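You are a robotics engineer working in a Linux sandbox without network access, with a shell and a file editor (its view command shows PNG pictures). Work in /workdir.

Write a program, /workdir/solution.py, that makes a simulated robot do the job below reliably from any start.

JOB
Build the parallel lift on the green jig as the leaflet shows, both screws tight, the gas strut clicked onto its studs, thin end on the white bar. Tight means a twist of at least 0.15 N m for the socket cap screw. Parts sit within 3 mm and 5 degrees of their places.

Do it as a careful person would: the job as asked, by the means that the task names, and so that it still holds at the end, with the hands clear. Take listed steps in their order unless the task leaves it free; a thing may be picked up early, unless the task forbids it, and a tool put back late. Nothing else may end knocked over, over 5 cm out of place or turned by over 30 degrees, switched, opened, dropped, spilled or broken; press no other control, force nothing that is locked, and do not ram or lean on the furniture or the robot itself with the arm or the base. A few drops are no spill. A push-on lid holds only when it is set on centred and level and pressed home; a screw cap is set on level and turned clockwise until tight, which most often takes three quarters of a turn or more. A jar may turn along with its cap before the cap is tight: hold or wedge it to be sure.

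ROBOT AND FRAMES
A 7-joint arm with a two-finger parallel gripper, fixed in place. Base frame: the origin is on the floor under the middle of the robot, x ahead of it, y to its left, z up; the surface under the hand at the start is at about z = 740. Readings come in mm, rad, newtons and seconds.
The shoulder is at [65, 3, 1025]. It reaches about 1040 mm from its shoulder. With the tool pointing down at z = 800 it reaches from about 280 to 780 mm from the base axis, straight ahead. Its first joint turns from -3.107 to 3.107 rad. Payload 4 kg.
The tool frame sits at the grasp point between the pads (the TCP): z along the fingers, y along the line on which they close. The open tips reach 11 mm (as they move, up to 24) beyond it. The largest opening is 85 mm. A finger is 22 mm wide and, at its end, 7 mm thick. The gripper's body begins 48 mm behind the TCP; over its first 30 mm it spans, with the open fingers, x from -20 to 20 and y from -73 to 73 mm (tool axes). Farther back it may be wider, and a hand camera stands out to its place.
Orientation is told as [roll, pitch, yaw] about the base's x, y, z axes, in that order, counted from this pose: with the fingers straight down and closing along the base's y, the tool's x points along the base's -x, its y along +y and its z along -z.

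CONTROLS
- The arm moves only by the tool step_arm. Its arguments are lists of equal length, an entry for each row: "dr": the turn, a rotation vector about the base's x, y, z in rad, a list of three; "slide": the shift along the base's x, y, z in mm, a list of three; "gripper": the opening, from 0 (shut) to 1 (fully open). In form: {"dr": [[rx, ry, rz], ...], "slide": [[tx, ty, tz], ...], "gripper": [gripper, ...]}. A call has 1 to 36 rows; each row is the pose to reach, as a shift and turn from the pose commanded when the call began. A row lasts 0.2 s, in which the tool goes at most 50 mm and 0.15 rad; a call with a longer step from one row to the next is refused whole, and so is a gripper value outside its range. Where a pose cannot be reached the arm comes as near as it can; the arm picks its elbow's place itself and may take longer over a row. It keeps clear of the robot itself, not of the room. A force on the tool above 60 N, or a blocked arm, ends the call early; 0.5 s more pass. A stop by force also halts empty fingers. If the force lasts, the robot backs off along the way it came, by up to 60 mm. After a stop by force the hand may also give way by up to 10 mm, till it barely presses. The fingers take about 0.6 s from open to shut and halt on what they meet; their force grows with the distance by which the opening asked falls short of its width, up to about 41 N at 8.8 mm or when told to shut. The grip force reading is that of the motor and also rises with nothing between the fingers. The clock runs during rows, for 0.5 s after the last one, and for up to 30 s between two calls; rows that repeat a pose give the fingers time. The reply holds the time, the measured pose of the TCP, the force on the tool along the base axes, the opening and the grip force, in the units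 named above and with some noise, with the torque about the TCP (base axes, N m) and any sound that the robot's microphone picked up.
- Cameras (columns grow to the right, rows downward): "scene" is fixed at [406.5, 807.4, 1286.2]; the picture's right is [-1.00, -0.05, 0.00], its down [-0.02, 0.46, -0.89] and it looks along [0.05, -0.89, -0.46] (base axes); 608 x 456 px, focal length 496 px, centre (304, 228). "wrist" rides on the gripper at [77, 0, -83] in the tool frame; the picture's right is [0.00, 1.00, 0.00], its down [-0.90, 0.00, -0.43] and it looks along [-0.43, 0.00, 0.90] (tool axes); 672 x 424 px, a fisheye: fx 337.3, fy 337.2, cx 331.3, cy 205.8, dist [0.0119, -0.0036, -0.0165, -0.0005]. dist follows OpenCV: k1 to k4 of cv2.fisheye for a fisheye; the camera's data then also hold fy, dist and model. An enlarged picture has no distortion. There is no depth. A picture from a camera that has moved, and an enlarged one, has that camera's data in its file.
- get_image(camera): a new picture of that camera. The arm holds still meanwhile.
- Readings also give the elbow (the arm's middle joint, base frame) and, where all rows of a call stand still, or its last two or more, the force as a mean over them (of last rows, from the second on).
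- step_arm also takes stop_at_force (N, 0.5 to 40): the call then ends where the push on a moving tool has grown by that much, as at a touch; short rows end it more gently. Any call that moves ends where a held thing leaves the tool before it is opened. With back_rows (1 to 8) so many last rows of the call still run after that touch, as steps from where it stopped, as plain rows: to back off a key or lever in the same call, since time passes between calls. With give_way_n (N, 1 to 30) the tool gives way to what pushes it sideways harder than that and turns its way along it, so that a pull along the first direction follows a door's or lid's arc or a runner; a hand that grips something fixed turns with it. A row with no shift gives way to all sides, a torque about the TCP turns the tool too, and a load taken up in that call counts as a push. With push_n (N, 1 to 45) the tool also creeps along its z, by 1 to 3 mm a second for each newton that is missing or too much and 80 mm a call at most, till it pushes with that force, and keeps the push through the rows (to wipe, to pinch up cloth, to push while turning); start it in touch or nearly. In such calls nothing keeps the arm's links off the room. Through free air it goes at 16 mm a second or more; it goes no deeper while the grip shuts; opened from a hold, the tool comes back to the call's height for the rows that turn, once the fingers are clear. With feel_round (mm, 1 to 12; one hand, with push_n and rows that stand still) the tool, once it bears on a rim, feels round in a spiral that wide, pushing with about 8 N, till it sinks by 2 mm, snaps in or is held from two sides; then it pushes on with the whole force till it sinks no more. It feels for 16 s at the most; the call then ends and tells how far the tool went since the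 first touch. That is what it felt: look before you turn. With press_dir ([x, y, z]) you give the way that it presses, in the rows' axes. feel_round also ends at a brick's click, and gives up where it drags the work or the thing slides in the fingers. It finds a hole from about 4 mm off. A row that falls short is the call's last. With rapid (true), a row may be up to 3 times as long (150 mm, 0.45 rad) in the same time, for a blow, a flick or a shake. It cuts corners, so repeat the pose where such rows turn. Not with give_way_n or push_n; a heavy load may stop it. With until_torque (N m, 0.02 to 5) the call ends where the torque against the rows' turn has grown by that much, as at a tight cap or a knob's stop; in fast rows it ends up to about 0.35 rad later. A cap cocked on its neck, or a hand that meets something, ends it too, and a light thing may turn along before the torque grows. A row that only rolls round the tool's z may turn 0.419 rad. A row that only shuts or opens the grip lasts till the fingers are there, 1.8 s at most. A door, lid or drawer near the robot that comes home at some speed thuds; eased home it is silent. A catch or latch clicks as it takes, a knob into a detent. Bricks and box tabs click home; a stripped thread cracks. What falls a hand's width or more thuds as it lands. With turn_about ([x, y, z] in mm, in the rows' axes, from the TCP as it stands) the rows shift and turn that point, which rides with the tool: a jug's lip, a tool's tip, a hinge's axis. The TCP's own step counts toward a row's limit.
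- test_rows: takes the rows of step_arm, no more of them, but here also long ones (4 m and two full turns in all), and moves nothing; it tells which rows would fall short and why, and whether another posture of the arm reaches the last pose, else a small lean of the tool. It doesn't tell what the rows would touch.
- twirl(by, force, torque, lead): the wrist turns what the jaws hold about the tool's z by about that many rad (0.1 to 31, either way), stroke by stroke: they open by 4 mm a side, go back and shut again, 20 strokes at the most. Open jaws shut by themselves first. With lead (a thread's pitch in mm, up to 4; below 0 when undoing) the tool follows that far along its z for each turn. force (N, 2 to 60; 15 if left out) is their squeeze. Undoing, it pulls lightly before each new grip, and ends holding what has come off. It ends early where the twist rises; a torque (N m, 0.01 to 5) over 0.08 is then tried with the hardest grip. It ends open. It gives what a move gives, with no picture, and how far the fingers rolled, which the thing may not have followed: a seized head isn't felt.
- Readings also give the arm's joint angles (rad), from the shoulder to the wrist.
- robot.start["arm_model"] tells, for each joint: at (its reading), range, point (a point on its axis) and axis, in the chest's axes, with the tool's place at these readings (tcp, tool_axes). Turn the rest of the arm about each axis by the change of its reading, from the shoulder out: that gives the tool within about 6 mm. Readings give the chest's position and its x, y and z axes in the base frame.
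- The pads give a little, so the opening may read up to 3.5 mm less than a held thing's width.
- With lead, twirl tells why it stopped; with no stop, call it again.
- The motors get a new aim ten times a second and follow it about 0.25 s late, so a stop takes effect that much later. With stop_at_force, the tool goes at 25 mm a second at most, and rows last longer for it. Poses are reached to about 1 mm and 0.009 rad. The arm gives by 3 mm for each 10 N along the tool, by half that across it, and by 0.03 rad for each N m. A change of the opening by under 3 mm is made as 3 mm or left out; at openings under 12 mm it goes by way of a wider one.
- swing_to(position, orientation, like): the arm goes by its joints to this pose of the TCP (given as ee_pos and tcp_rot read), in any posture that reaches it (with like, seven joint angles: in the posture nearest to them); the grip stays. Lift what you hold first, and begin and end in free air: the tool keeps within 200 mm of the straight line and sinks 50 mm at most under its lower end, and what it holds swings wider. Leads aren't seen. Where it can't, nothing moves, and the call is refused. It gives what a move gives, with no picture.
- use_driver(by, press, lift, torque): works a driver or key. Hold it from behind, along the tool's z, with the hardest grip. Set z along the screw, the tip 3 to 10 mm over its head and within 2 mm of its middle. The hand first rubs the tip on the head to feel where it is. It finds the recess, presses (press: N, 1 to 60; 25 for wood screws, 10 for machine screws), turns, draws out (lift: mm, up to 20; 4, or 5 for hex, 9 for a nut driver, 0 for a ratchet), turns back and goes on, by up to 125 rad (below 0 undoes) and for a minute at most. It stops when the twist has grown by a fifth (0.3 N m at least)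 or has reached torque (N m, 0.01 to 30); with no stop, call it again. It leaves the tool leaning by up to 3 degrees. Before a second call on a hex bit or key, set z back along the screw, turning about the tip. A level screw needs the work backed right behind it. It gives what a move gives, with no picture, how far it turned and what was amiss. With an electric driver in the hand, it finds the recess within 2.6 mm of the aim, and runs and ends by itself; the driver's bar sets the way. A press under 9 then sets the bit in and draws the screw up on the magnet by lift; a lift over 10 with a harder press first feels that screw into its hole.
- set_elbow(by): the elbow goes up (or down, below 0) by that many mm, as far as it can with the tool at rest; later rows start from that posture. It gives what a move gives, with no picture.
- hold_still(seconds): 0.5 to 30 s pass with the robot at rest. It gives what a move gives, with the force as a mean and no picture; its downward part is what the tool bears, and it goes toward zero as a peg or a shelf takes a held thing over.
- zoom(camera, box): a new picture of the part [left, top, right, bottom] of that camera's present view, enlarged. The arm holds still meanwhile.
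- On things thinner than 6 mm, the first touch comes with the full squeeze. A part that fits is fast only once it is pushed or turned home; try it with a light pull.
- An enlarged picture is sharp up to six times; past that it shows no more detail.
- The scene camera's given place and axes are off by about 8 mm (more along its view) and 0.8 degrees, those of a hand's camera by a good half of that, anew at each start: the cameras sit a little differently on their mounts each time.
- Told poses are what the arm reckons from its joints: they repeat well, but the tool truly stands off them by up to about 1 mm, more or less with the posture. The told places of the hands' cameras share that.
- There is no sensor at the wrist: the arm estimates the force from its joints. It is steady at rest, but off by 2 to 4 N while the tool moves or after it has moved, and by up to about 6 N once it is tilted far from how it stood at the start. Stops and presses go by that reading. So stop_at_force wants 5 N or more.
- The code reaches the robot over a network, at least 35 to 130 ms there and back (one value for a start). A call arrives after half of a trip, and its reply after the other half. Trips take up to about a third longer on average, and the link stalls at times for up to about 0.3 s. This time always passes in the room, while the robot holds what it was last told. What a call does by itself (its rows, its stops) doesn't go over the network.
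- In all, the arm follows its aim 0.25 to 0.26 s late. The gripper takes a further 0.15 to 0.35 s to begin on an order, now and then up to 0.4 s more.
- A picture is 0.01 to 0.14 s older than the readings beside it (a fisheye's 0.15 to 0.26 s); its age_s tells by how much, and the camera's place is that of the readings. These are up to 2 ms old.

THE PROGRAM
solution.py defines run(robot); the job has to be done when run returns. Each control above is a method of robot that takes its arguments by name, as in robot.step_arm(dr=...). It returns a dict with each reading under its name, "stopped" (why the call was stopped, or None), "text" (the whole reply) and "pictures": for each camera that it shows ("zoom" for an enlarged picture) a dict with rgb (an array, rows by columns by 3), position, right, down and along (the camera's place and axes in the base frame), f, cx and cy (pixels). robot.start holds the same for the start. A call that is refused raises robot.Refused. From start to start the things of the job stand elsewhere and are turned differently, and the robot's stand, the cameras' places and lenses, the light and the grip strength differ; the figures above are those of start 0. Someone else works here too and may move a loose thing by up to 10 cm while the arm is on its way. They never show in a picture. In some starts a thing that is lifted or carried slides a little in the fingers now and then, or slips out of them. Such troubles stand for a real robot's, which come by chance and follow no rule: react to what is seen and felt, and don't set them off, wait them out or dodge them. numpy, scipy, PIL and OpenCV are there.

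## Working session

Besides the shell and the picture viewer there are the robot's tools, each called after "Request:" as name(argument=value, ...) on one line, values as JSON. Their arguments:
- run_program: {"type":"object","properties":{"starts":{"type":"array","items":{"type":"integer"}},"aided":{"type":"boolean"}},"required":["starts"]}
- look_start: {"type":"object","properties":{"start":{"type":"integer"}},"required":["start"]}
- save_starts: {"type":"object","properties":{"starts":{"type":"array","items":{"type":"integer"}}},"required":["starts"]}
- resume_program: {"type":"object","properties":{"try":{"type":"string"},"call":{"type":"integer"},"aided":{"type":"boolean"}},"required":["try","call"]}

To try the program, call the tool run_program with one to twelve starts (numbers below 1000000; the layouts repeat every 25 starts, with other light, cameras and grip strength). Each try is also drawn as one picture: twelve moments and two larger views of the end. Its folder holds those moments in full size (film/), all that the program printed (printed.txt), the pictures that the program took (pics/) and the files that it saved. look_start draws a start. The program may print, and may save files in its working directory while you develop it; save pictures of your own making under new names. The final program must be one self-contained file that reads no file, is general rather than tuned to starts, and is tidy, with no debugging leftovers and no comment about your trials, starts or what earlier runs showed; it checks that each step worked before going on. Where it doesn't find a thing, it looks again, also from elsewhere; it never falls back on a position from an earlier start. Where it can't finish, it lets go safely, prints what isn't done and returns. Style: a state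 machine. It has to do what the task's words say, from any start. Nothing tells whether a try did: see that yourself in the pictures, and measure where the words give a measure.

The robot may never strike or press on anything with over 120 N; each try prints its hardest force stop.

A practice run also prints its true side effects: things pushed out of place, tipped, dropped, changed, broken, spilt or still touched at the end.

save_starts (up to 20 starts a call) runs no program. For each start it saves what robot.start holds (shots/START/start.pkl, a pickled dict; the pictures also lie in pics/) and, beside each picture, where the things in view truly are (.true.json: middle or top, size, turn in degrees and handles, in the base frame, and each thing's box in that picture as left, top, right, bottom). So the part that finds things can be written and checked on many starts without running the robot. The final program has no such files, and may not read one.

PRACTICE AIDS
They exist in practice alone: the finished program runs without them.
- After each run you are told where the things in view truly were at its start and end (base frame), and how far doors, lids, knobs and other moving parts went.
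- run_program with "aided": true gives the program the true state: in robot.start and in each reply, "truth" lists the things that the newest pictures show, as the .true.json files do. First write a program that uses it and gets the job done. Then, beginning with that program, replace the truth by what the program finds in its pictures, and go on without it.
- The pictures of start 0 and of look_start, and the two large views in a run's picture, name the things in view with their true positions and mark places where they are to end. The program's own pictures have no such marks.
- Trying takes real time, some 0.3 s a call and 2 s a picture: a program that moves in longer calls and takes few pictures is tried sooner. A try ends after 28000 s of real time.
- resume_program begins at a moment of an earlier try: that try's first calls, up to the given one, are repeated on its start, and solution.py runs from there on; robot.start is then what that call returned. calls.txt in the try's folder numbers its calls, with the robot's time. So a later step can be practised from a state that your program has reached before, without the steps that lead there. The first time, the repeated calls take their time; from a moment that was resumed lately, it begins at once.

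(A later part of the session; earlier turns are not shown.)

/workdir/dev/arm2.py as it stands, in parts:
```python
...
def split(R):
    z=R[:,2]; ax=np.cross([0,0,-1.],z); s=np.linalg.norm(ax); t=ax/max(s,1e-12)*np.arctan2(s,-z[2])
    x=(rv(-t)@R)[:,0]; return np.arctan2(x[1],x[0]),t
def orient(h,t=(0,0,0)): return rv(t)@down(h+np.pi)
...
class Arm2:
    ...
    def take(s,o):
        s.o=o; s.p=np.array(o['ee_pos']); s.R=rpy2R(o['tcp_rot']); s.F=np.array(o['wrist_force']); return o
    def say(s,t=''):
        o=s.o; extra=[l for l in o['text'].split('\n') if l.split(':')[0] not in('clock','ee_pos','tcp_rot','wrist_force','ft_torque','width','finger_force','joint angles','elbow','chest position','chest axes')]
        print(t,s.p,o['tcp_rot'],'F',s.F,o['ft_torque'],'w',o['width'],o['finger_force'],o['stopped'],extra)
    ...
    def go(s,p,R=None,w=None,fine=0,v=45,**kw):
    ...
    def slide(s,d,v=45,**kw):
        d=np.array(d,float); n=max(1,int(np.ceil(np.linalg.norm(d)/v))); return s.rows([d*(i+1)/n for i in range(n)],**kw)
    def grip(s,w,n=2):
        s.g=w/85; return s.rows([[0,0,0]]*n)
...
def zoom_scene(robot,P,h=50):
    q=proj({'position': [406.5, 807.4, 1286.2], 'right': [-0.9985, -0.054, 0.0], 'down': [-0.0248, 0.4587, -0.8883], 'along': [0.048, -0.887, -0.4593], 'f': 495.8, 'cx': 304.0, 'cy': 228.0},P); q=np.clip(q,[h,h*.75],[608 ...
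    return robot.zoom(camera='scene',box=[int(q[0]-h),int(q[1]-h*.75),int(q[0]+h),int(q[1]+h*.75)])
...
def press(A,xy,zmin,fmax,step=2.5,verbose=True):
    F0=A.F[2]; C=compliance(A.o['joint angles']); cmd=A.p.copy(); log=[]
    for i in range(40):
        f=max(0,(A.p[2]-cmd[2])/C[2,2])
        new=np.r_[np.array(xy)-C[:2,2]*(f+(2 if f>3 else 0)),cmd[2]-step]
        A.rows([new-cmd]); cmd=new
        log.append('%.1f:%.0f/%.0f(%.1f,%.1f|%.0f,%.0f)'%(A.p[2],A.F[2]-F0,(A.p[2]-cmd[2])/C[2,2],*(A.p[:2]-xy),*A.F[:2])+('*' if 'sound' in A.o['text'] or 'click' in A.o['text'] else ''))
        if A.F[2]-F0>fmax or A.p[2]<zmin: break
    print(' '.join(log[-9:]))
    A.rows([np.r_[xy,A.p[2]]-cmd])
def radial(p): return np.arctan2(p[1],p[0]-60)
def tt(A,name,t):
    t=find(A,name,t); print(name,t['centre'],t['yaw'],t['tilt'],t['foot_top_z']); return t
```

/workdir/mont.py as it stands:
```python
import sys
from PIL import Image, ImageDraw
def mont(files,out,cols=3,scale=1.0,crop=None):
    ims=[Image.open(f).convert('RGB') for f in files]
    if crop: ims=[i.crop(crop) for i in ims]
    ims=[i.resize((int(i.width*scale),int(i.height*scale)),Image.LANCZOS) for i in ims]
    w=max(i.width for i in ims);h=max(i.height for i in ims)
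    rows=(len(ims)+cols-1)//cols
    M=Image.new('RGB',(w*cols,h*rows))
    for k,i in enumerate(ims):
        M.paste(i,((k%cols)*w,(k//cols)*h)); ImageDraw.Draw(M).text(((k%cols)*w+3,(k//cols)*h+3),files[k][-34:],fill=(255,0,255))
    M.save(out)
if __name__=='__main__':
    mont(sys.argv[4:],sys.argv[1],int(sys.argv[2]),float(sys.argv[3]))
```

View /tmp/a.png

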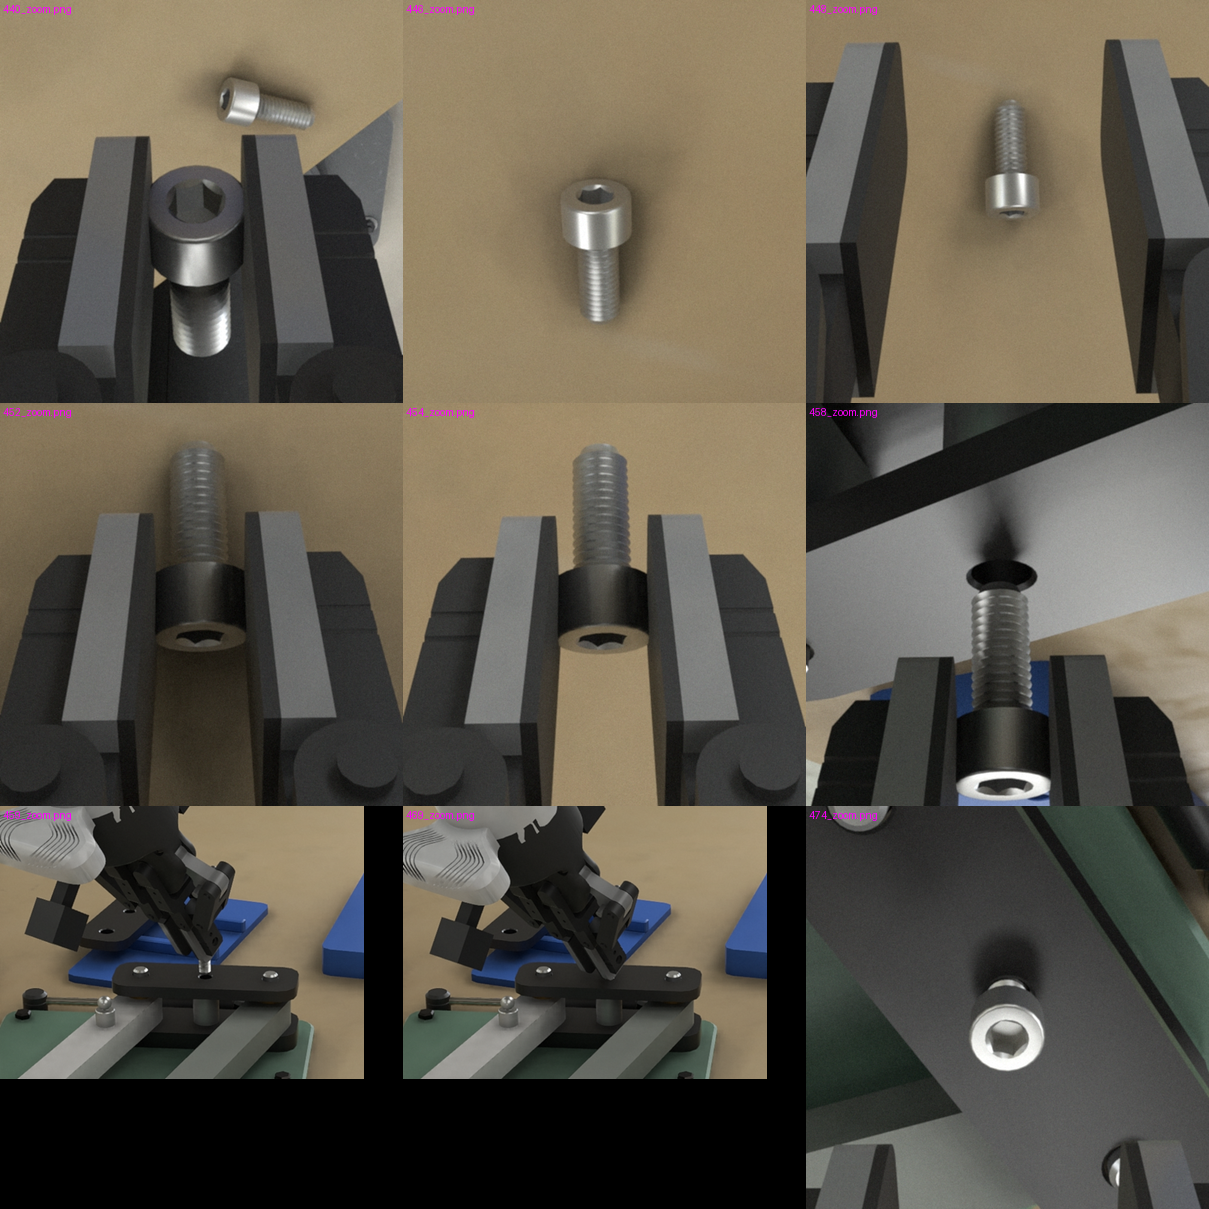

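```bash
cd /workdir; cat dev/base.py dev/arm2.py > solution.py; cat >> solution.py <<'E'
def run(robot):
    A=Arm2(robot); t=np.array([557.45,-324.9]); A.g=25/85
    A.go([*t,850],orient(radial(t))); A.go([*t,826.5]); A.say('at')
    for k in range(4):
        o=A.take(robot.twirl(by=25,force=15,torque=0.25,lead=1.25)); print(o['text'].split('chest axes')[1][60:]); A.say('tw')
        if k>0 and 'twist' in o['text']: break
    A.slide([0,0,70]); tt(A,'screw',t); zoom_scene(robot,[*t,805])
    c=np.array([600.,-374.3]); R=orient(0)
    A.go([*c,900],R,w=24); A.go([*c,790]); A.slide([0,0,-21],stop_at_force=6,v=3); A.say('down'); A.grip(0); A.say('grip'); A.go([*c,900]); robot.get_image(camera='wrist'); zoom_scene(robot,A.p+[0,0,-20],70);tt(A,'strut',c)
    a=np.array([619,-118.7]); b=np.array([618.1,-273.6])
    A.go([618,-150,930],orient(-np.pi/2)); robot.get_image(camera='wrist');zoom_scene(robot,[*a,790]);zoom_scene(robot,[*b,790])
E
```

```text
(no output)
```

Request:
resume_program(try="012_start0", call=427, aided=true)

```text
start 0: the program ran to its end; ended at 651 s after 20 calls; force stops 0; side effects: none; picture: runs/013_start0/film.png
truly, at the start (base frame, mm): ground pivot dowel middle [428.0, 203.0, 769.0], turned -86.0 degrees; flanged bush middle [686.0, -3.0, 753.0], turned -159.0 degrees; ground pivot dowel middle [432.0, 153.0, 769.0], turned -86.0 degrees; flanged bush middle [401.0, 275.0, 753.0], turned 113.0 degrees; ground pivot dowel middle [435.0, 103.0, 769.0], turned -86.0 degrees; flanged bush middle [378.0, -45.0, 753.0], turned -4.0 degrees; ground pivot dowel middle [439.0, 53.0, 769.0], turned -86.0 degrees; flanged bush middle [419.0, -20.0, 753.0], turned 174.0 degrees; plain lift bar middle [418.0, -200.0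, 750.0], turned -90.0 degrees; studded lift bar middle [696.0, 156.0, 760.0], turned 54.0 degrees; lift side plate middle [572.0, -500.0, 760.0], turned -14.0 degrees; lift side plate middle [642.0, -518.0, 760.0], turned -14.0 degrees; socket cap screw middle [380.0, -375.0, 745.0], turned 148.0 degrees; socket cap screw middle [436.0, -399.0, 745.0], turned -163.0 degrees; short gas strut middle [612.0, -373.0, 749.0], turned 0.0 degrees; pin and bush board middle [461.0, 130.0, 747.0], turned -86.0 degrees
truly, at the end (base frame, mm): ground pivot dowel middle [602.0, -325.0, 773.0], turned -117.0 degrees; flanged bush middle [589.0, -77.0, 773.0], turned -77.0 degrees; ground pivot dowel middle [678.0, -76.0, 774.0], turned -93.0 degrees; flanged bush middle [512.0, -325.0, 773.0], turned 167.0 degrees; ground pivot dowel middle [512.0, -325.0, 773.0], turned -31.0 degrees; flanged bush middle [678.0, -76.0, 773.0], turned -14.0 degrees; ground pivot dowel middle [585.0, 23.0, 745.0], turned -1.0 degrees; flanged bush middle [602.0, -325.0, 773.0], turned 140.0 degrees; plain lift bar middle [550.0, -201.0, 770.0], turned -107.0 degrees; studded lift bar middle [640.0, -200.0, 780.0], turned -107.0 degrees; lift side plate middle [557.0, -325.0, 790.0], turned 90.0 degrees; lift side plate middle [642.0, -518.0, 760.0], turned -14.0 degrees; socket cap screw middle [380.0, -375.0, 745.0], turned 148.0 degrees; socket cap screw middle [557.0, -324.0, 788.0], turned 58.0 degrees; short gas strut middle [613.0, -375.0, 749.0], turned 0.0 degrees; lift leaflet middle [886.0, -278.0, 873.0], turned -102.0 degrees
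at [ 557.  -324.6  826. ] F [-1.2 -1.2  0.1] [0.26, -0.13, 0.06] w 24.7 0.0  
s rolled: 15.882
strokes: 6
tw [ 557.1 -324.4  822.5] F [-0.1 -4.6 -2.1] [0.68, 0.19, -0.01] w 19.7 0.1  ['fingers rolled: 15.882', 'strokes: 6']
s rolled: 15.708
strokes: 6
tw [ 557.6 -323.4  819.9] F [-1.8 -0.5  1.1] [0.06, -0.23, -0.05] w 19.7 0.0  ['fingers rolled: 15.708', 'strokes: 6']
s rolled: 7.592
strokes: 5
stopped: the twist at the wrist rose to the torque asked for
tw [ 557.  -323.3  818.7] F [-1.5 -2.4  0.1] [0.4, -0.13, -0.09] w 19.9 0.1 STOP ['fingers rolled: 7.592', 'strokes: 5', 'stopped: the twist at the wrist rose to the torque asked for']
screw [557.0, -324.0, 788.0] 58.0 0 [774.0, 802.0]
down [ 600.1 -374.8  778.8] F [-2.7 -1.6  0.9] [0.25, -0.21, 0.06] w 24.7 0.1 STOP 
grip [ 600.9 -374.9  781.7] F [-0.6 -2.8  3.2] [0.24, 0.02, 0.03] w 0.0 32.3  
strut [613.0, -375.0, 749.0] 0.0 0 [740.0, 758.0]
```

```bash
cd /workdir
cat dev/base.py dev/arm2.py > solution.py; cat >> solution.py <<'E'
def run(robot):
    A=Arm2(robot)
    e=np.array([690.3,-375.]); R=orient(0)
    A.go([*e,900],R,w=28); A.go([*e,774]); A.grip(0); A.say('grip'); A.go([*e,860]); tt(A,'strut',e); zoom_scene(robot,A.p+[-70,0,-20],70)
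    A.go([*e,920]);e=np.array([690,150.]);A.go([*e,920]);A.go([*e,775]); A.grip(30);A.go([*e,900]); t=tt(A,'strut',e)
    c=np.array(t['centre'][:2])+[.8,-.5]; g=c-[25,0]
    A.go([*g,900]);A.go([*g,766]);A.grip(0);A.say('grip');A.go([*g,900]);robot.get_image(camera='wrist')
    a=np.array([619,-118.7]); b=np.array([618.1,-273.6]); u=(b-a)/np.linalg.norm(b-a); g=(a+b)/2-25*u
    A.go([*g,920],orient(np.arctan2(u[1],u[0]))); A.go([*g,829]);robot.get_image(camera='wrist');zoom_scene(robot,[*a,790]);zoom_scene(robot,[*b,790])
    press(A,g,800,45); print(A.o['text'][-100:]);zoom_scene(robot,[*a,790]);zoom_scene(robot,[*b,790]);tt(A,'strut',g)
    A.grip(28);A.slide([0,0,60]);tt(A,'strut',g)
    for t in(a,b):
        A.go([*t,860],w=0);A.go([*t,835]);press(A,t,800,45,step=4);A.slide([0,0,40]);tt(A,'strut',g)
    zoom_scene(robot,[*a,790]);zoom_scene(robot,[*b,790])
E
python3 - <<'E'
s=open('/workdir/solution.py').read()
s=s.replace("""        if A.F[2]-F0>fmax""","""        x=[l for l in A.o['text'].split('chest axes')[1].split('\\n')[1:] if l]
        if x: print(A.p[2],A.F[2],x,[k for k in A.o if 'sound' in k or 'hear' in k])
        if A.F[2]-F0>fmax""")
open('/workdir/solution.py','w').write(s)
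E
```

```text
(no output)
```

Request:
resume_program(try="013_start0", call=447, aided=true)

```text
start 0: the program ran to its end; ended at 721 s after 76 calls; force stops 0; side effects: none; picture: runs/014_start0/film.png
truly, at the start (base frame, mm): ground pivot dowel middle [428.0, 203.0, 769.0], turned -86.0 degrees; flanged bush middle [686.0, -3.0, 753.0], turned -159.0 degrees; ground pivot dowel middle [432.0, 153.0, 769.0], turned -86.0 degrees; flanged bush middle [401.0, 275.0, 753.0], turned 113.0 degrees; ground pivot dowel middle [435.0, 103.0, 769.0], turned -86.0 degrees; flanged bush middle [378.0, -45.0, 753.0], turned -4.0 degrees; ground pivot dowel middle [439.0, 53.0, 769.0], turned -86.0 degrees; flanged bush middle [419.0, -20.0, 753.0], turned 174.0 degrees; plain lift bar middle [418.0, -200.0, 750.0], turned -90.0 degrees; studded lift bar middle [696.0, 156.0, 760.0], turned 54.0 degrees; lift side plate middle [572.0, -500.0, 760.0], turned -14.0 degrees; lift side plate middle [642.0, -518.0, 760.0], turned -14.0 degrees; socket cap screw middle [380.0, -375.0, 745.0], turned 148.0 degrees; socket cap screw middle [436.0, -399.0, 745.0], turned -163.0 degrees; short gas strut middle [612.0, -373.0, 749.0], turned 0.0 degrees; pin and bush board middle [461.0, 130.0, 747.0], turned -86.0 degrees
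truly, at the end (base frame, mm): ground pivot dowel middle [602.0, -325.0, 773.0], turned -117.0 degrees; flanged bush middle [589.0, -77.0, 773.0], turned -77.0 degrees; ground pivot dowel middle [678.0, -76.0, 774.0], turned -93.0 degrees; flanged bush middle [512.0, -325.0, 773.0], turned 167.0 degrees; ground pivot dowel middle [512.0, -325.0, 773.0], turned -31.0 degrees; flanged bush middle [678.0, -76.0, 773.0], turned -14.0 degrees; ground pivot dowel middle [682.0, -15.0, 745.0], turned -23.0 degrees; flanged bush middle [602.0, -325.0, 773.0], turned 140.0 degrees; plain lift bar middle [550.0, -201.0, 770.0], turned -107.0 degrees; studded lift bar middle [640.0, -200.0, 780.0], turned -107.0 degrees; lift side plate middle [557.0, -325.0, 790.0], turned 91.0 degrees; lift side plate middle [642.0, -518.0, 760.0], turned -14.0 degrees; socket cap screw middle [380.0, -375.0, 745.0], turned 148.0 degrees; socket cap screw middle [557.0, -324.0, 788.0], turned 58.0 degrees; short gas strut middle [646.0, 105.0, 749.0], turned 53.0 degrees; lift leaflet middle [886.0, -278.0, 873.0], turned -102.0 degrees
grip [ 690.2 -375.2  772.9] F [-2.6 -0.4  0.2] [0.15, -0.29, -0.02] w 17.5 40.6  
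strut [612.0, -374.0, 785.0] 0.0 6 [767.0, 804.0]
strut [631.0, 94.0, 754.0] 47.0 5 [740.0, 769.0]
grip [607.4  93.9 766.3] F [-2.9 -1.   0.3] [0.08, -0.37, -0.02] w 0.0 33.0  
819.6:0/-0(-0.1,0.9|-1,-3) 817.3:1/0(-0.1,0.3|-2,-3) 815.0:1/0(-0.1,0.2|-0,-3) 812.3:1/0(0.1,0.4|-1,-2) 809.1:-0/-1(-0.3,0.2|-2,-3) 807.3:1/0(0.0,0.5|-0,-2) 804.8:1/0(-0.3,0.5|0,-3) 802.3:1/0(-0.1,0.5|-1,-2) 799.6:-0/-0(0.2,0.5|-0,-3)
chest position: [-0.0, -0.1, 1024.8]
chest axes: [[1.0, 0.0, 0.0], [0.0, 1.0, 0.0], [0.0, 0.0, 1.0]]
strut [646.0, 105.0, 749.0] 53.0 90 [740.0, 758.0]
strut [646.0, 105.0, 749.0] 53.0 90 [740.0, 758.0]
823.3:3/1(0.2,0.0|-2,-2) 823.3:10/9(0.2,0.0|-4,-2) 823.3:16/18(0.1,0.0|-4,-2) 823.3:21/26(0.1,0.0|-4,-2) 823.3:27/34(0.0,0.0|-5,-1) 823.3:33/42(-0.1,0.0|-6,-1) 823.3:39/51(-0.2,0.0|-7,-0) 823.3:45/59(-0.3,0.0|-7,-1) 823.3:51/67(-0.3,0.0|-9,-0)
strut [646.0, 105.0, 749.0] 53.0 90 [740.0, 758.0]
823.5:7/7(0.2,-0.9|-2,-1) 823.5:12/15(0.2,-0.9|-2,-2) 823.4:17/22(0.2,-0.9|-2,-1) 823.3:23/30(0.1,-0.9|-4,-1) 823.3:28/38(0.1,-0.9|-4,-0) 823.3:34/45(0.0,-0.8|-4,-1) 823.3:40/53(0.0,-0.9|-6,0) 823.3:45/61(-0.1,-0.9|-7,1) 823.3:50/68(-0.2,-0.8|-7,0)
strut [646.0, 105.0, 749.0] 53.0 90 [740.0, 758.0]
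```

```bash
cd /workdir; python3 - <<'E'
s=open('/workdir/solution.py').read()
i=s.index("    A.go([*e,900],R,w=28)"); j=s.index("    c=np.array(t['centre'][:2])+[.8,-.5]; g=c-[25,0]")
s=s[:i]+"""    A.go([660,-370,860],R,w=28); A.go([*e,800]);A.go([*e,773.5]); A.grip(0); A.say('grip'); A.go([*e,800]); tt(A,'strut',e); A.go([660,-375,870]); tt(A,'strut',e)
    A.go([600,-300,940]);tt(A,'strut',e);e=np.array([690,150.]);A.go([*e,940]);A.go([*e,773.5]); A.grip(30);A.go([*e,900]); t=tt(A,'strut',e)
"""+s[j:]
s=s.replace("print(A.o['text'][-100:]);","")
open('/workdir/solution.py','w').write(s)
E
```

```text
(no output)
```

Request:
resume_program(try="013_start0", call=447, aided=true)

```text
start 0: the program ran to its end; ended at 726 s after 79 calls; force stops 0; side effects: none; picture: runs/015_start0/film.png
truly, at the start (base frame, mm): ground pivot dowel middle [428.0, 203.0, 769.0], turned -86.0 degrees; flanged bush middle [686.0, -3.0, 753.0], turned -159.0 degrees; ground pivot dowel middle [432.0, 153.0, 769.0], turned -86.0 degrees; flanged bush middle [401.0, 275.0, 753.0], turned 113.0 degrees; ground pivot dowel middle [435.0, 103.0, 769.0], turned -86.0 degrees; flanged bush middle [378.0, -45.0, 753.0], turned -4.0 degrees; ground pivot dowel middle [439.0, 53.0, 769.0], turned -86.0 degrees; flanged bush middle [419.0, -20.0, 753.0], turned 174.0 degrees; plain lift bar middle [418.0, -200.0, 750.0], turned -90.0 degrees; studded lift bar middle [696.0, 156.0, 760.0], turned 54.0 degrees; lift side plate middle [572.0, -500.0, 760.0], turned -14.0 degrees; lift side plate middle [642.0, -518.0, 760.0], turned -14.0 degrees; socket cap screw middle [380.0, -375.0, 745.0], turned 148.0 degrees; socket cap screw middle [436.0, -399.0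, 745.0], turned -163.0 degrees; short gas strut middle [612.0, -373.0, 749.0], turned 0.0 degrees; pin and bush board middle [461.0, 130.0, 747.0], turned -86.0 degrees
truly, at the end (base frame, mm): ground pivot dowel middle [602.0, -325.0, 773.0], turned -117.0 degrees; flanged bush middle [589.0, -77.0, 773.0], turned -77.0 degrees; ground pivot dowel middle [678.0, -76.0, 774.0], turned -93.0 degrees; flanged bush middle [512.0, -325.0, 773.0], turned 167.0 degrees; ground pivot dowel middle [512.0, -325.0, 773.0], turned -31.0 degrees; flanged bush middle [678.0, -76.0, 773.0], turned -14.0 degrees; ground pivot dowel middle [585.0, 23.0, 745.0], turned -1.0 degrees; flanged bush middle [602.0, -324.0, 773.0], turned 140.0 degrees; plain lift bar middle [550.0, -201.0, 770.0], turned -107.0 degrees; studded lift bar middle [640.0, -200.0, 780.0], turned -107.0 degrees; lift side plate middle [557.0, -325.0, 790.0], turned 90.0 degrees; lift side plate middle [642.0, -522.0, 760.0], turned -14.0 degrees; socket cap screw middle [380.0, -375.0, 745.0], turned 148.0 degrees; socket cap screw middle [557.0, -324.0, 788.0], turned 58.0 degrees; short gas strut middle [719.0, -372.0, 749.0], turned 39.0 degrees; side plate rest middle [608.0, -515.0, 748.0], turned -105.0 degrees
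grip [ 690.4 -374.9  773. ] F [-1.7 -1.5  2.2] [0.23, -0.18, -0.04] w 18.0 40.6  
strut [613.0, -374.0, 763.0] 0.0 10 [740.0, 787.0]
strut [602.0, -376.0, 799.0] 0.0 37 [740.0, 859.0]
strut [569.0, -329.0, 851.0] 43.0 64 [773.0, 929.0]
strut [707.0, -372.0, 752.0] 42.0 3 [740.0, 764.0]
grip [ 683.1 -373.1  765.6] F [-1.8 -2.5  0.2] [0.39, -0.2, -0.07] w 0.0 30.5  
818.2:1/0(0.6,-0.2|-2,-1) 815.6:-0/0(0.5,-0.2|-0,-2) 813.4:0/1(0.6,-0.1|-1,-2) 810.6:1/0(0.7,0.1|-1,-1) 808.4:-0/1(0.8,-0.3|-2,-2) 805.6:-1/0(-0.3,-0.3|-1,-1) 803.6:0/1(0.3,-0.3|-2,-2) 800.2:-0/-1(0.2,-0.4|-1,-3) 798.1:-1/0(0.2,-0.4|-2,-2)
strut [719.0, -372.0, 749.0] 39.0 0 [740.0, 758.0]
strut [719.0, -372.0, 749.0] 39.0 0 [740.0, 758.0]
823.7:2/1(0.1,0.5|-1,-4) 823.6:8/9(0.1,0.6|-3,-3) 823.6:14/17(0.0,0.6|-3,-3) 823.6:20/25(-0.1,0.6|-4,-2) 823.6:25/34(-0.2,0.6|-4,-2) 823.6:31/42(-0.2,0.6|-7,-1) 823.6:38/50(-0.3,0.6|-7,-1) 823.6:43/58(-0.3,0.6|-7,-0) 823.6:49/66(-0.4,0.6|-8,0)
strut [719.0, -372.0, 749.0] 39.0 0 [740.0, 758.0]
823.6:7/9(0.2,-0.7|0,-1) 823.6:13/17(0.1,-0.6|-1,-2) 823.4:17/24(0.1,-0.6|-2,-1) 823.4:22/32(0.0,-0.6|-2,-1) 823.4:27/40(-0.1,-0.6|-2,-0) 823.4:33/47(-0.1,-0.5|-4,-1) 823.4:38/55(-0.2,-0.5|-4,0) 823.3:43/62(-0.4,-0.8|-5,-0) 823.3:48/70(-0.4,-0.8|-5,0)
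strut [719.0, -372.0, 749.0] 39.0 0 [740.0, 758.0]
```

```bash
cd /workdir; head -8 runs/015*/printed.txt | cut -c1-200; cd runs/015*/pics;  Z=($(ls *zoom.png | tail -6)); W=($(ls *wrist.png | tail -2)); python3 ../../../mont.py /tmp/a.png 4 0.6 ${Z[@]} ${W[@]}
```

```text
grip [ 690.4 -374.9  773. ] F [-1.7 -1.5  2.2] [0.23, -0.18, -0.04] w 18.0 40.6  
strut [613.0, -374.0, 763.0] 0.0 10 [740.0, 787.0]
strut [602.0, -376.0, 799.0] 0.0 37 [740.0, 859.0]
strut [569.0, -329.0, 851.0] 43.0 64 [773.0, 929.0]
strut [707.0, -372.0, 752.0] 42.0 3 [740.0, 764.0]
grip [ 683.1 -373.1  765.6] F [-1.8 -2.5  0.2] [0.39, -0.2, -0.07] w 0.0 30.5  
818.2:1/0(0.6,-0.2|-2,-1) 815.6:-0/0(0.5,-0.2|-0,-2) 813.4:0/1(0.6,-0.1|-1,-2) 810.6:1/0(0.7,0.1|-1,-1) 808.4:-0/1(0.8,-0.3|-2,-2) 805.6:-1/0(-0.3,-0.3|-1,-1) 803.6:0/1(0.3,-0.3|-2,-2) 800.2:-0/-1(0.2
strut [719.0, -372.0, 749.0] 39.0 0 [740.0, 758.0]
```

View /tmp/a.png

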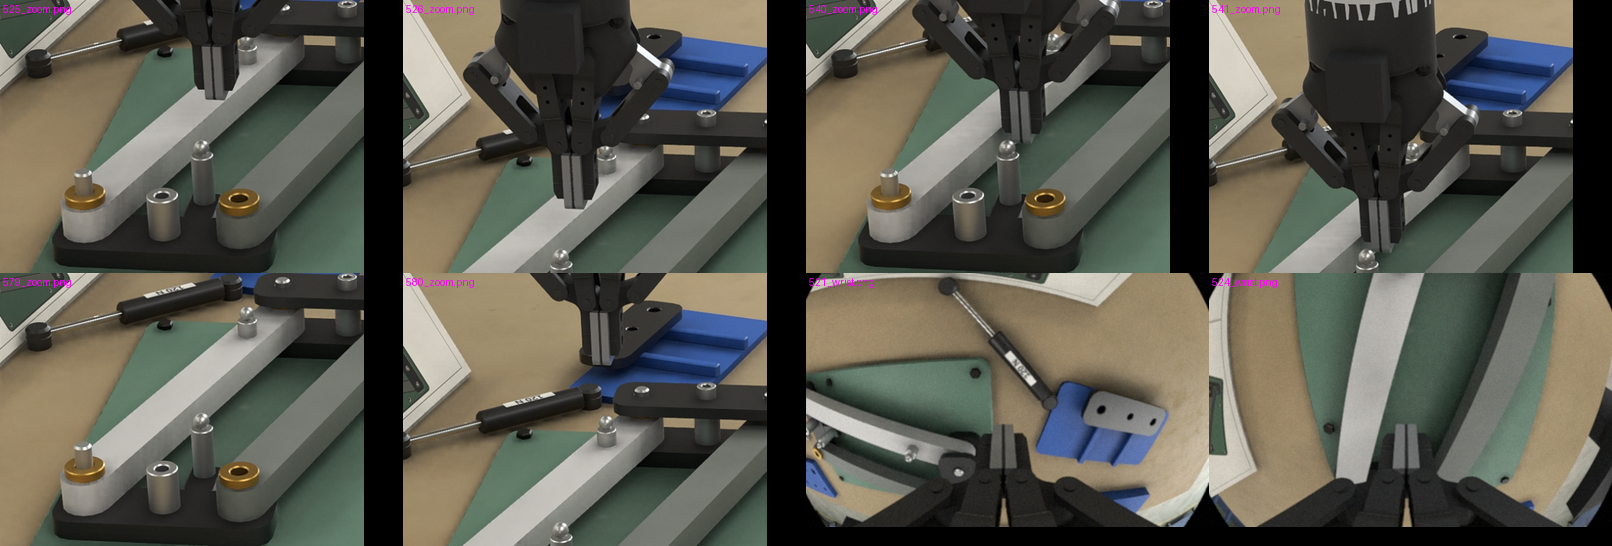

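```bash
cd /workdir; tail -6 runs/015*/calls.txt; python3 - <<'E'
s=open('/workdir/solution.py').read()
i=s.index("def run(robot)")
s=s[:i]+"""def run(robot):
    A=Arm2(robot); h=np.radians(39); d=np.array([np.cos(h),np.sin(h),0]); al=.55
    R=orient(h,-np.cross([0,0,1],d)*al); g=np.array([720,-373,749.])-20*d; k=np.array([-3,0,13.])
    A.go([620,-330,900],R,w=30);A.go(g-R@k+[0,0,50]);A.go(g-R@k);A.grip(0);A.say('grip');A.slide([0,0,60]);A.go([620,-300,900]);tt(A,'strut',g[:2])
    a=np.array([619,-118.7]); b=np.array([618.1,-273.6]); u=np.r_[(b-a)/np.linalg.norm(b-a),0]; g=np.r_[(a+b)/2,812]-20*u
    R=orient(np.arctan2(u[1],u[0]),-np.cross([0,0,1],u)*al); p=g-R@k
    A.go(p+[0,0,70],R); A.go(p);tt(A,'strut',g[:2]);robot.get_image(camera='wrist');zoom_scene(robot,[*a,790]);zoom_scene(robot,[*b,790])
    press(A,p[:2],p[2]-25,22);zoom_scene(robot,[*a,790]);zoom_scene(robot,[*b,790]);tt(A,'strut',g[:2])
    A.grip(28);A.slide([0,0,60]);tt(A,'strut',g[:2])
    for t in(a,b):
        A.go([*t,860],orient(-np.pi/2),w=0);A.go([*t,838]);press(A,t,800,48,step=4);A.slide([0,0,40]);tt(A,'strut',g[:2])
    zoom_scene(robot,[*a,790]);zoom_scene(robot,[*b,790])
"""
open('/workdir/solution.py','w').write(s)
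E
```

```text
521 724.3 s step_arm
522 725.1 s step_arm
523 725.8 s step_arm
524 725.9 s get_image
525 726.0 s zoom
526 726.0 s zoom
```

Request:
resume_program(try="015_start0", call=523, aided=true)

```text
start 0: the program ran to its end; ended at 779 s after 61 calls; force stops 0; side effects: none; picture: runs/016_start0/film.png
truly, at the start (base frame, mm): ground pivot dowel middle [428.0, 203.0, 769.0], turned -86.0 degrees; flanged bush middle [686.0, -3.0, 753.0], turned -159.0 degrees; ground pivot dowel middle [432.0, 153.0, 769.0], turned -86.0 degrees; flanged bush middle [401.0, 275.0, 753.0], turned 113.0 degrees; ground pivot dowel middle [435.0, 103.0, 769.0], turned -86.0 degrees; flanged bush middle [378.0, -45.0, 753.0], turned -4.0 degrees; ground pivot dowel middle [439.0, 53.0, 769.0], turned -86.0 degrees; flanged bush middle [419.0, -20.0, 753.0], turned 174.0 degrees; plain lift bar middle [418.0, -200.0, 750.0], turned -90.0 degrees; studded lift bar middle [696.0, 156.0, 760.0], turned 54.0 degrees; lift side plate middle [572.0, -500.0, 760.0], turned -14.0 degrees; lift side plate middle [642.0, -518.0, 760.0], turned -14.0 degrees; socket cap screw middle [380.0, -375.0, 745.0], turned 148.0 degrees; socket cap screw middle [436.0, -399.0, 745.0], turned -163.0 degrees; short gas strut middle [612.0, -373.0, 749.0], turned 0.0 degrees; pin and bush board middle [461.0, 130.0, 747.0], turned -86.0 degrees
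truly, at the end (base frame, mm): ground pivot dowel middle [602.0, -325.0, 773.0], turned -117.0 degrees; flanged bush middle [589.0, -77.0, 773.0], turned -77.0 degrees; ground pivot dowel middle [678.0, -76.0, 774.0], turned -93.0 degrees; flanged bush middle [512.0, -325.0, 773.0], turned 167.0 degrees; ground pivot dowel middle [512.0, -325.0, 773.0], turned -31.0 degrees; flanged bush middle [678.0, -76.0, 773.0], turned -14.0 degrees; ground pivot dowel middle [585.0, 23.0, 745.0], turned -1.0 degrees; flanged bush middle [602.0, -325.0, 773.0], turned 140.0 degrees; plain lift bar middle [550.0, -201.0, 770.0], turned -107.0 degrees; studded lift bar middle [640.0, -200.0, 780.0], turned -107.0 degrees; lift side plate middle [557.0, -325.0, 790.0], turned 90.0 degrees; lift side plate middle [642.0, -524.0, 760.0], turned -15.0 degrees; socket cap screw middle [380.0, -375.0, 745.0], turned 148.0 degrees; socket cap screw middle [557.0, -324.0, 788.0], turned 58.0 degrees; short gas strut middle [618.0, -195.0, 800.0], turned -90.0 degrees; lift leaflet middle [895.0, -279.0, 873.0], turned -100.0 degrees
grip [ 701.7 -389.1  766.6] F [-2.  -0.9  6.7] [-0.03, 0.11, -0.05] w 17.5 40.6  
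strut [639.0, -285.0, 883.0] 40.0 0 [874.0, 892.0]
strut [618.0, -196.0, 806.0] -90.0 0 [797.0, 816.0]
823.3:4/4(0.3,0.6|-3,-2) 818.6:2/-1(0.0,1.1|-1,-0) 818.4:3/4(0.0,0.9|-1,-1) 818.2:10/9(0.0,0.9|-2,-1) 818.1:13/14(0.0,0.9|-2,-1) 818.0:16/20(0.1,0.9|-3,-0) 817.5:20/24(0.0,0.9|-4,-0) 817.4:24/29(0.1,1.0|-5,0)
strut [618.0, -195.0, 801.0] -90.0 0 [792.0, 810.0]
strut [618.0, -195.0, 801.0] -90.0 0 [792.0, 810.0]
831.8 29.1 ['heard: snap'] ['heard']
833.4:6/8(0.7,-0.8|-3,-3) 833.2:11/16(0.7,-0.7|-4,-2) 833.1:18/24(0.6,-0.6|-4,-2) 833.0:23/32(0.5,-0.6|-4,-1) 831.8:28/38(0.2,-0.7|-7,1) 831.8:34/46(0.1,-0.7|-6,0) 831.8:40/54(0.1,-0.6|-8,1) 831.7:47/62(0.0,-0.6|-10,2) 831.7:53/71(-0.1,-0.6|-10,2)
strut [618.0, -195.0, 800.0] -90.0 0 [791.0, 809.0]
830.5:7/7(0.0,-0.4|-3,-0) 830.5:12/15(-0.1,-0.3|-3,-0) 830.4:18/22(-0.1,-0.3|-5,1) 830.4:23/30(-0.2,-0.3|-5,0) 830.4:28/38(-0.3,-0.3|-5,1) 830.4:34/46(-0.3,-0.3|-7,2) 830.4:39/53(-0.4,-0.2|-7,1) 830.3:44/61(-0.5,-0.2|-8,2) 830.3:50/69(-0.5,-0.2|-10,2)
strut [618.0, -195.0, 800.0] -90.0 0 [791.0, 809.0]
```

```bash
cd /workdir; cd runs/016*/pics;  Z=($(ls *zoom.png | tail -6)); W=($(ls *wrist.png | tail -1)); python3 ../../../mont.py /tmp/a.png 4 0.6 ${Z[@]} ${W[@]}
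```

```text
(no output)
```

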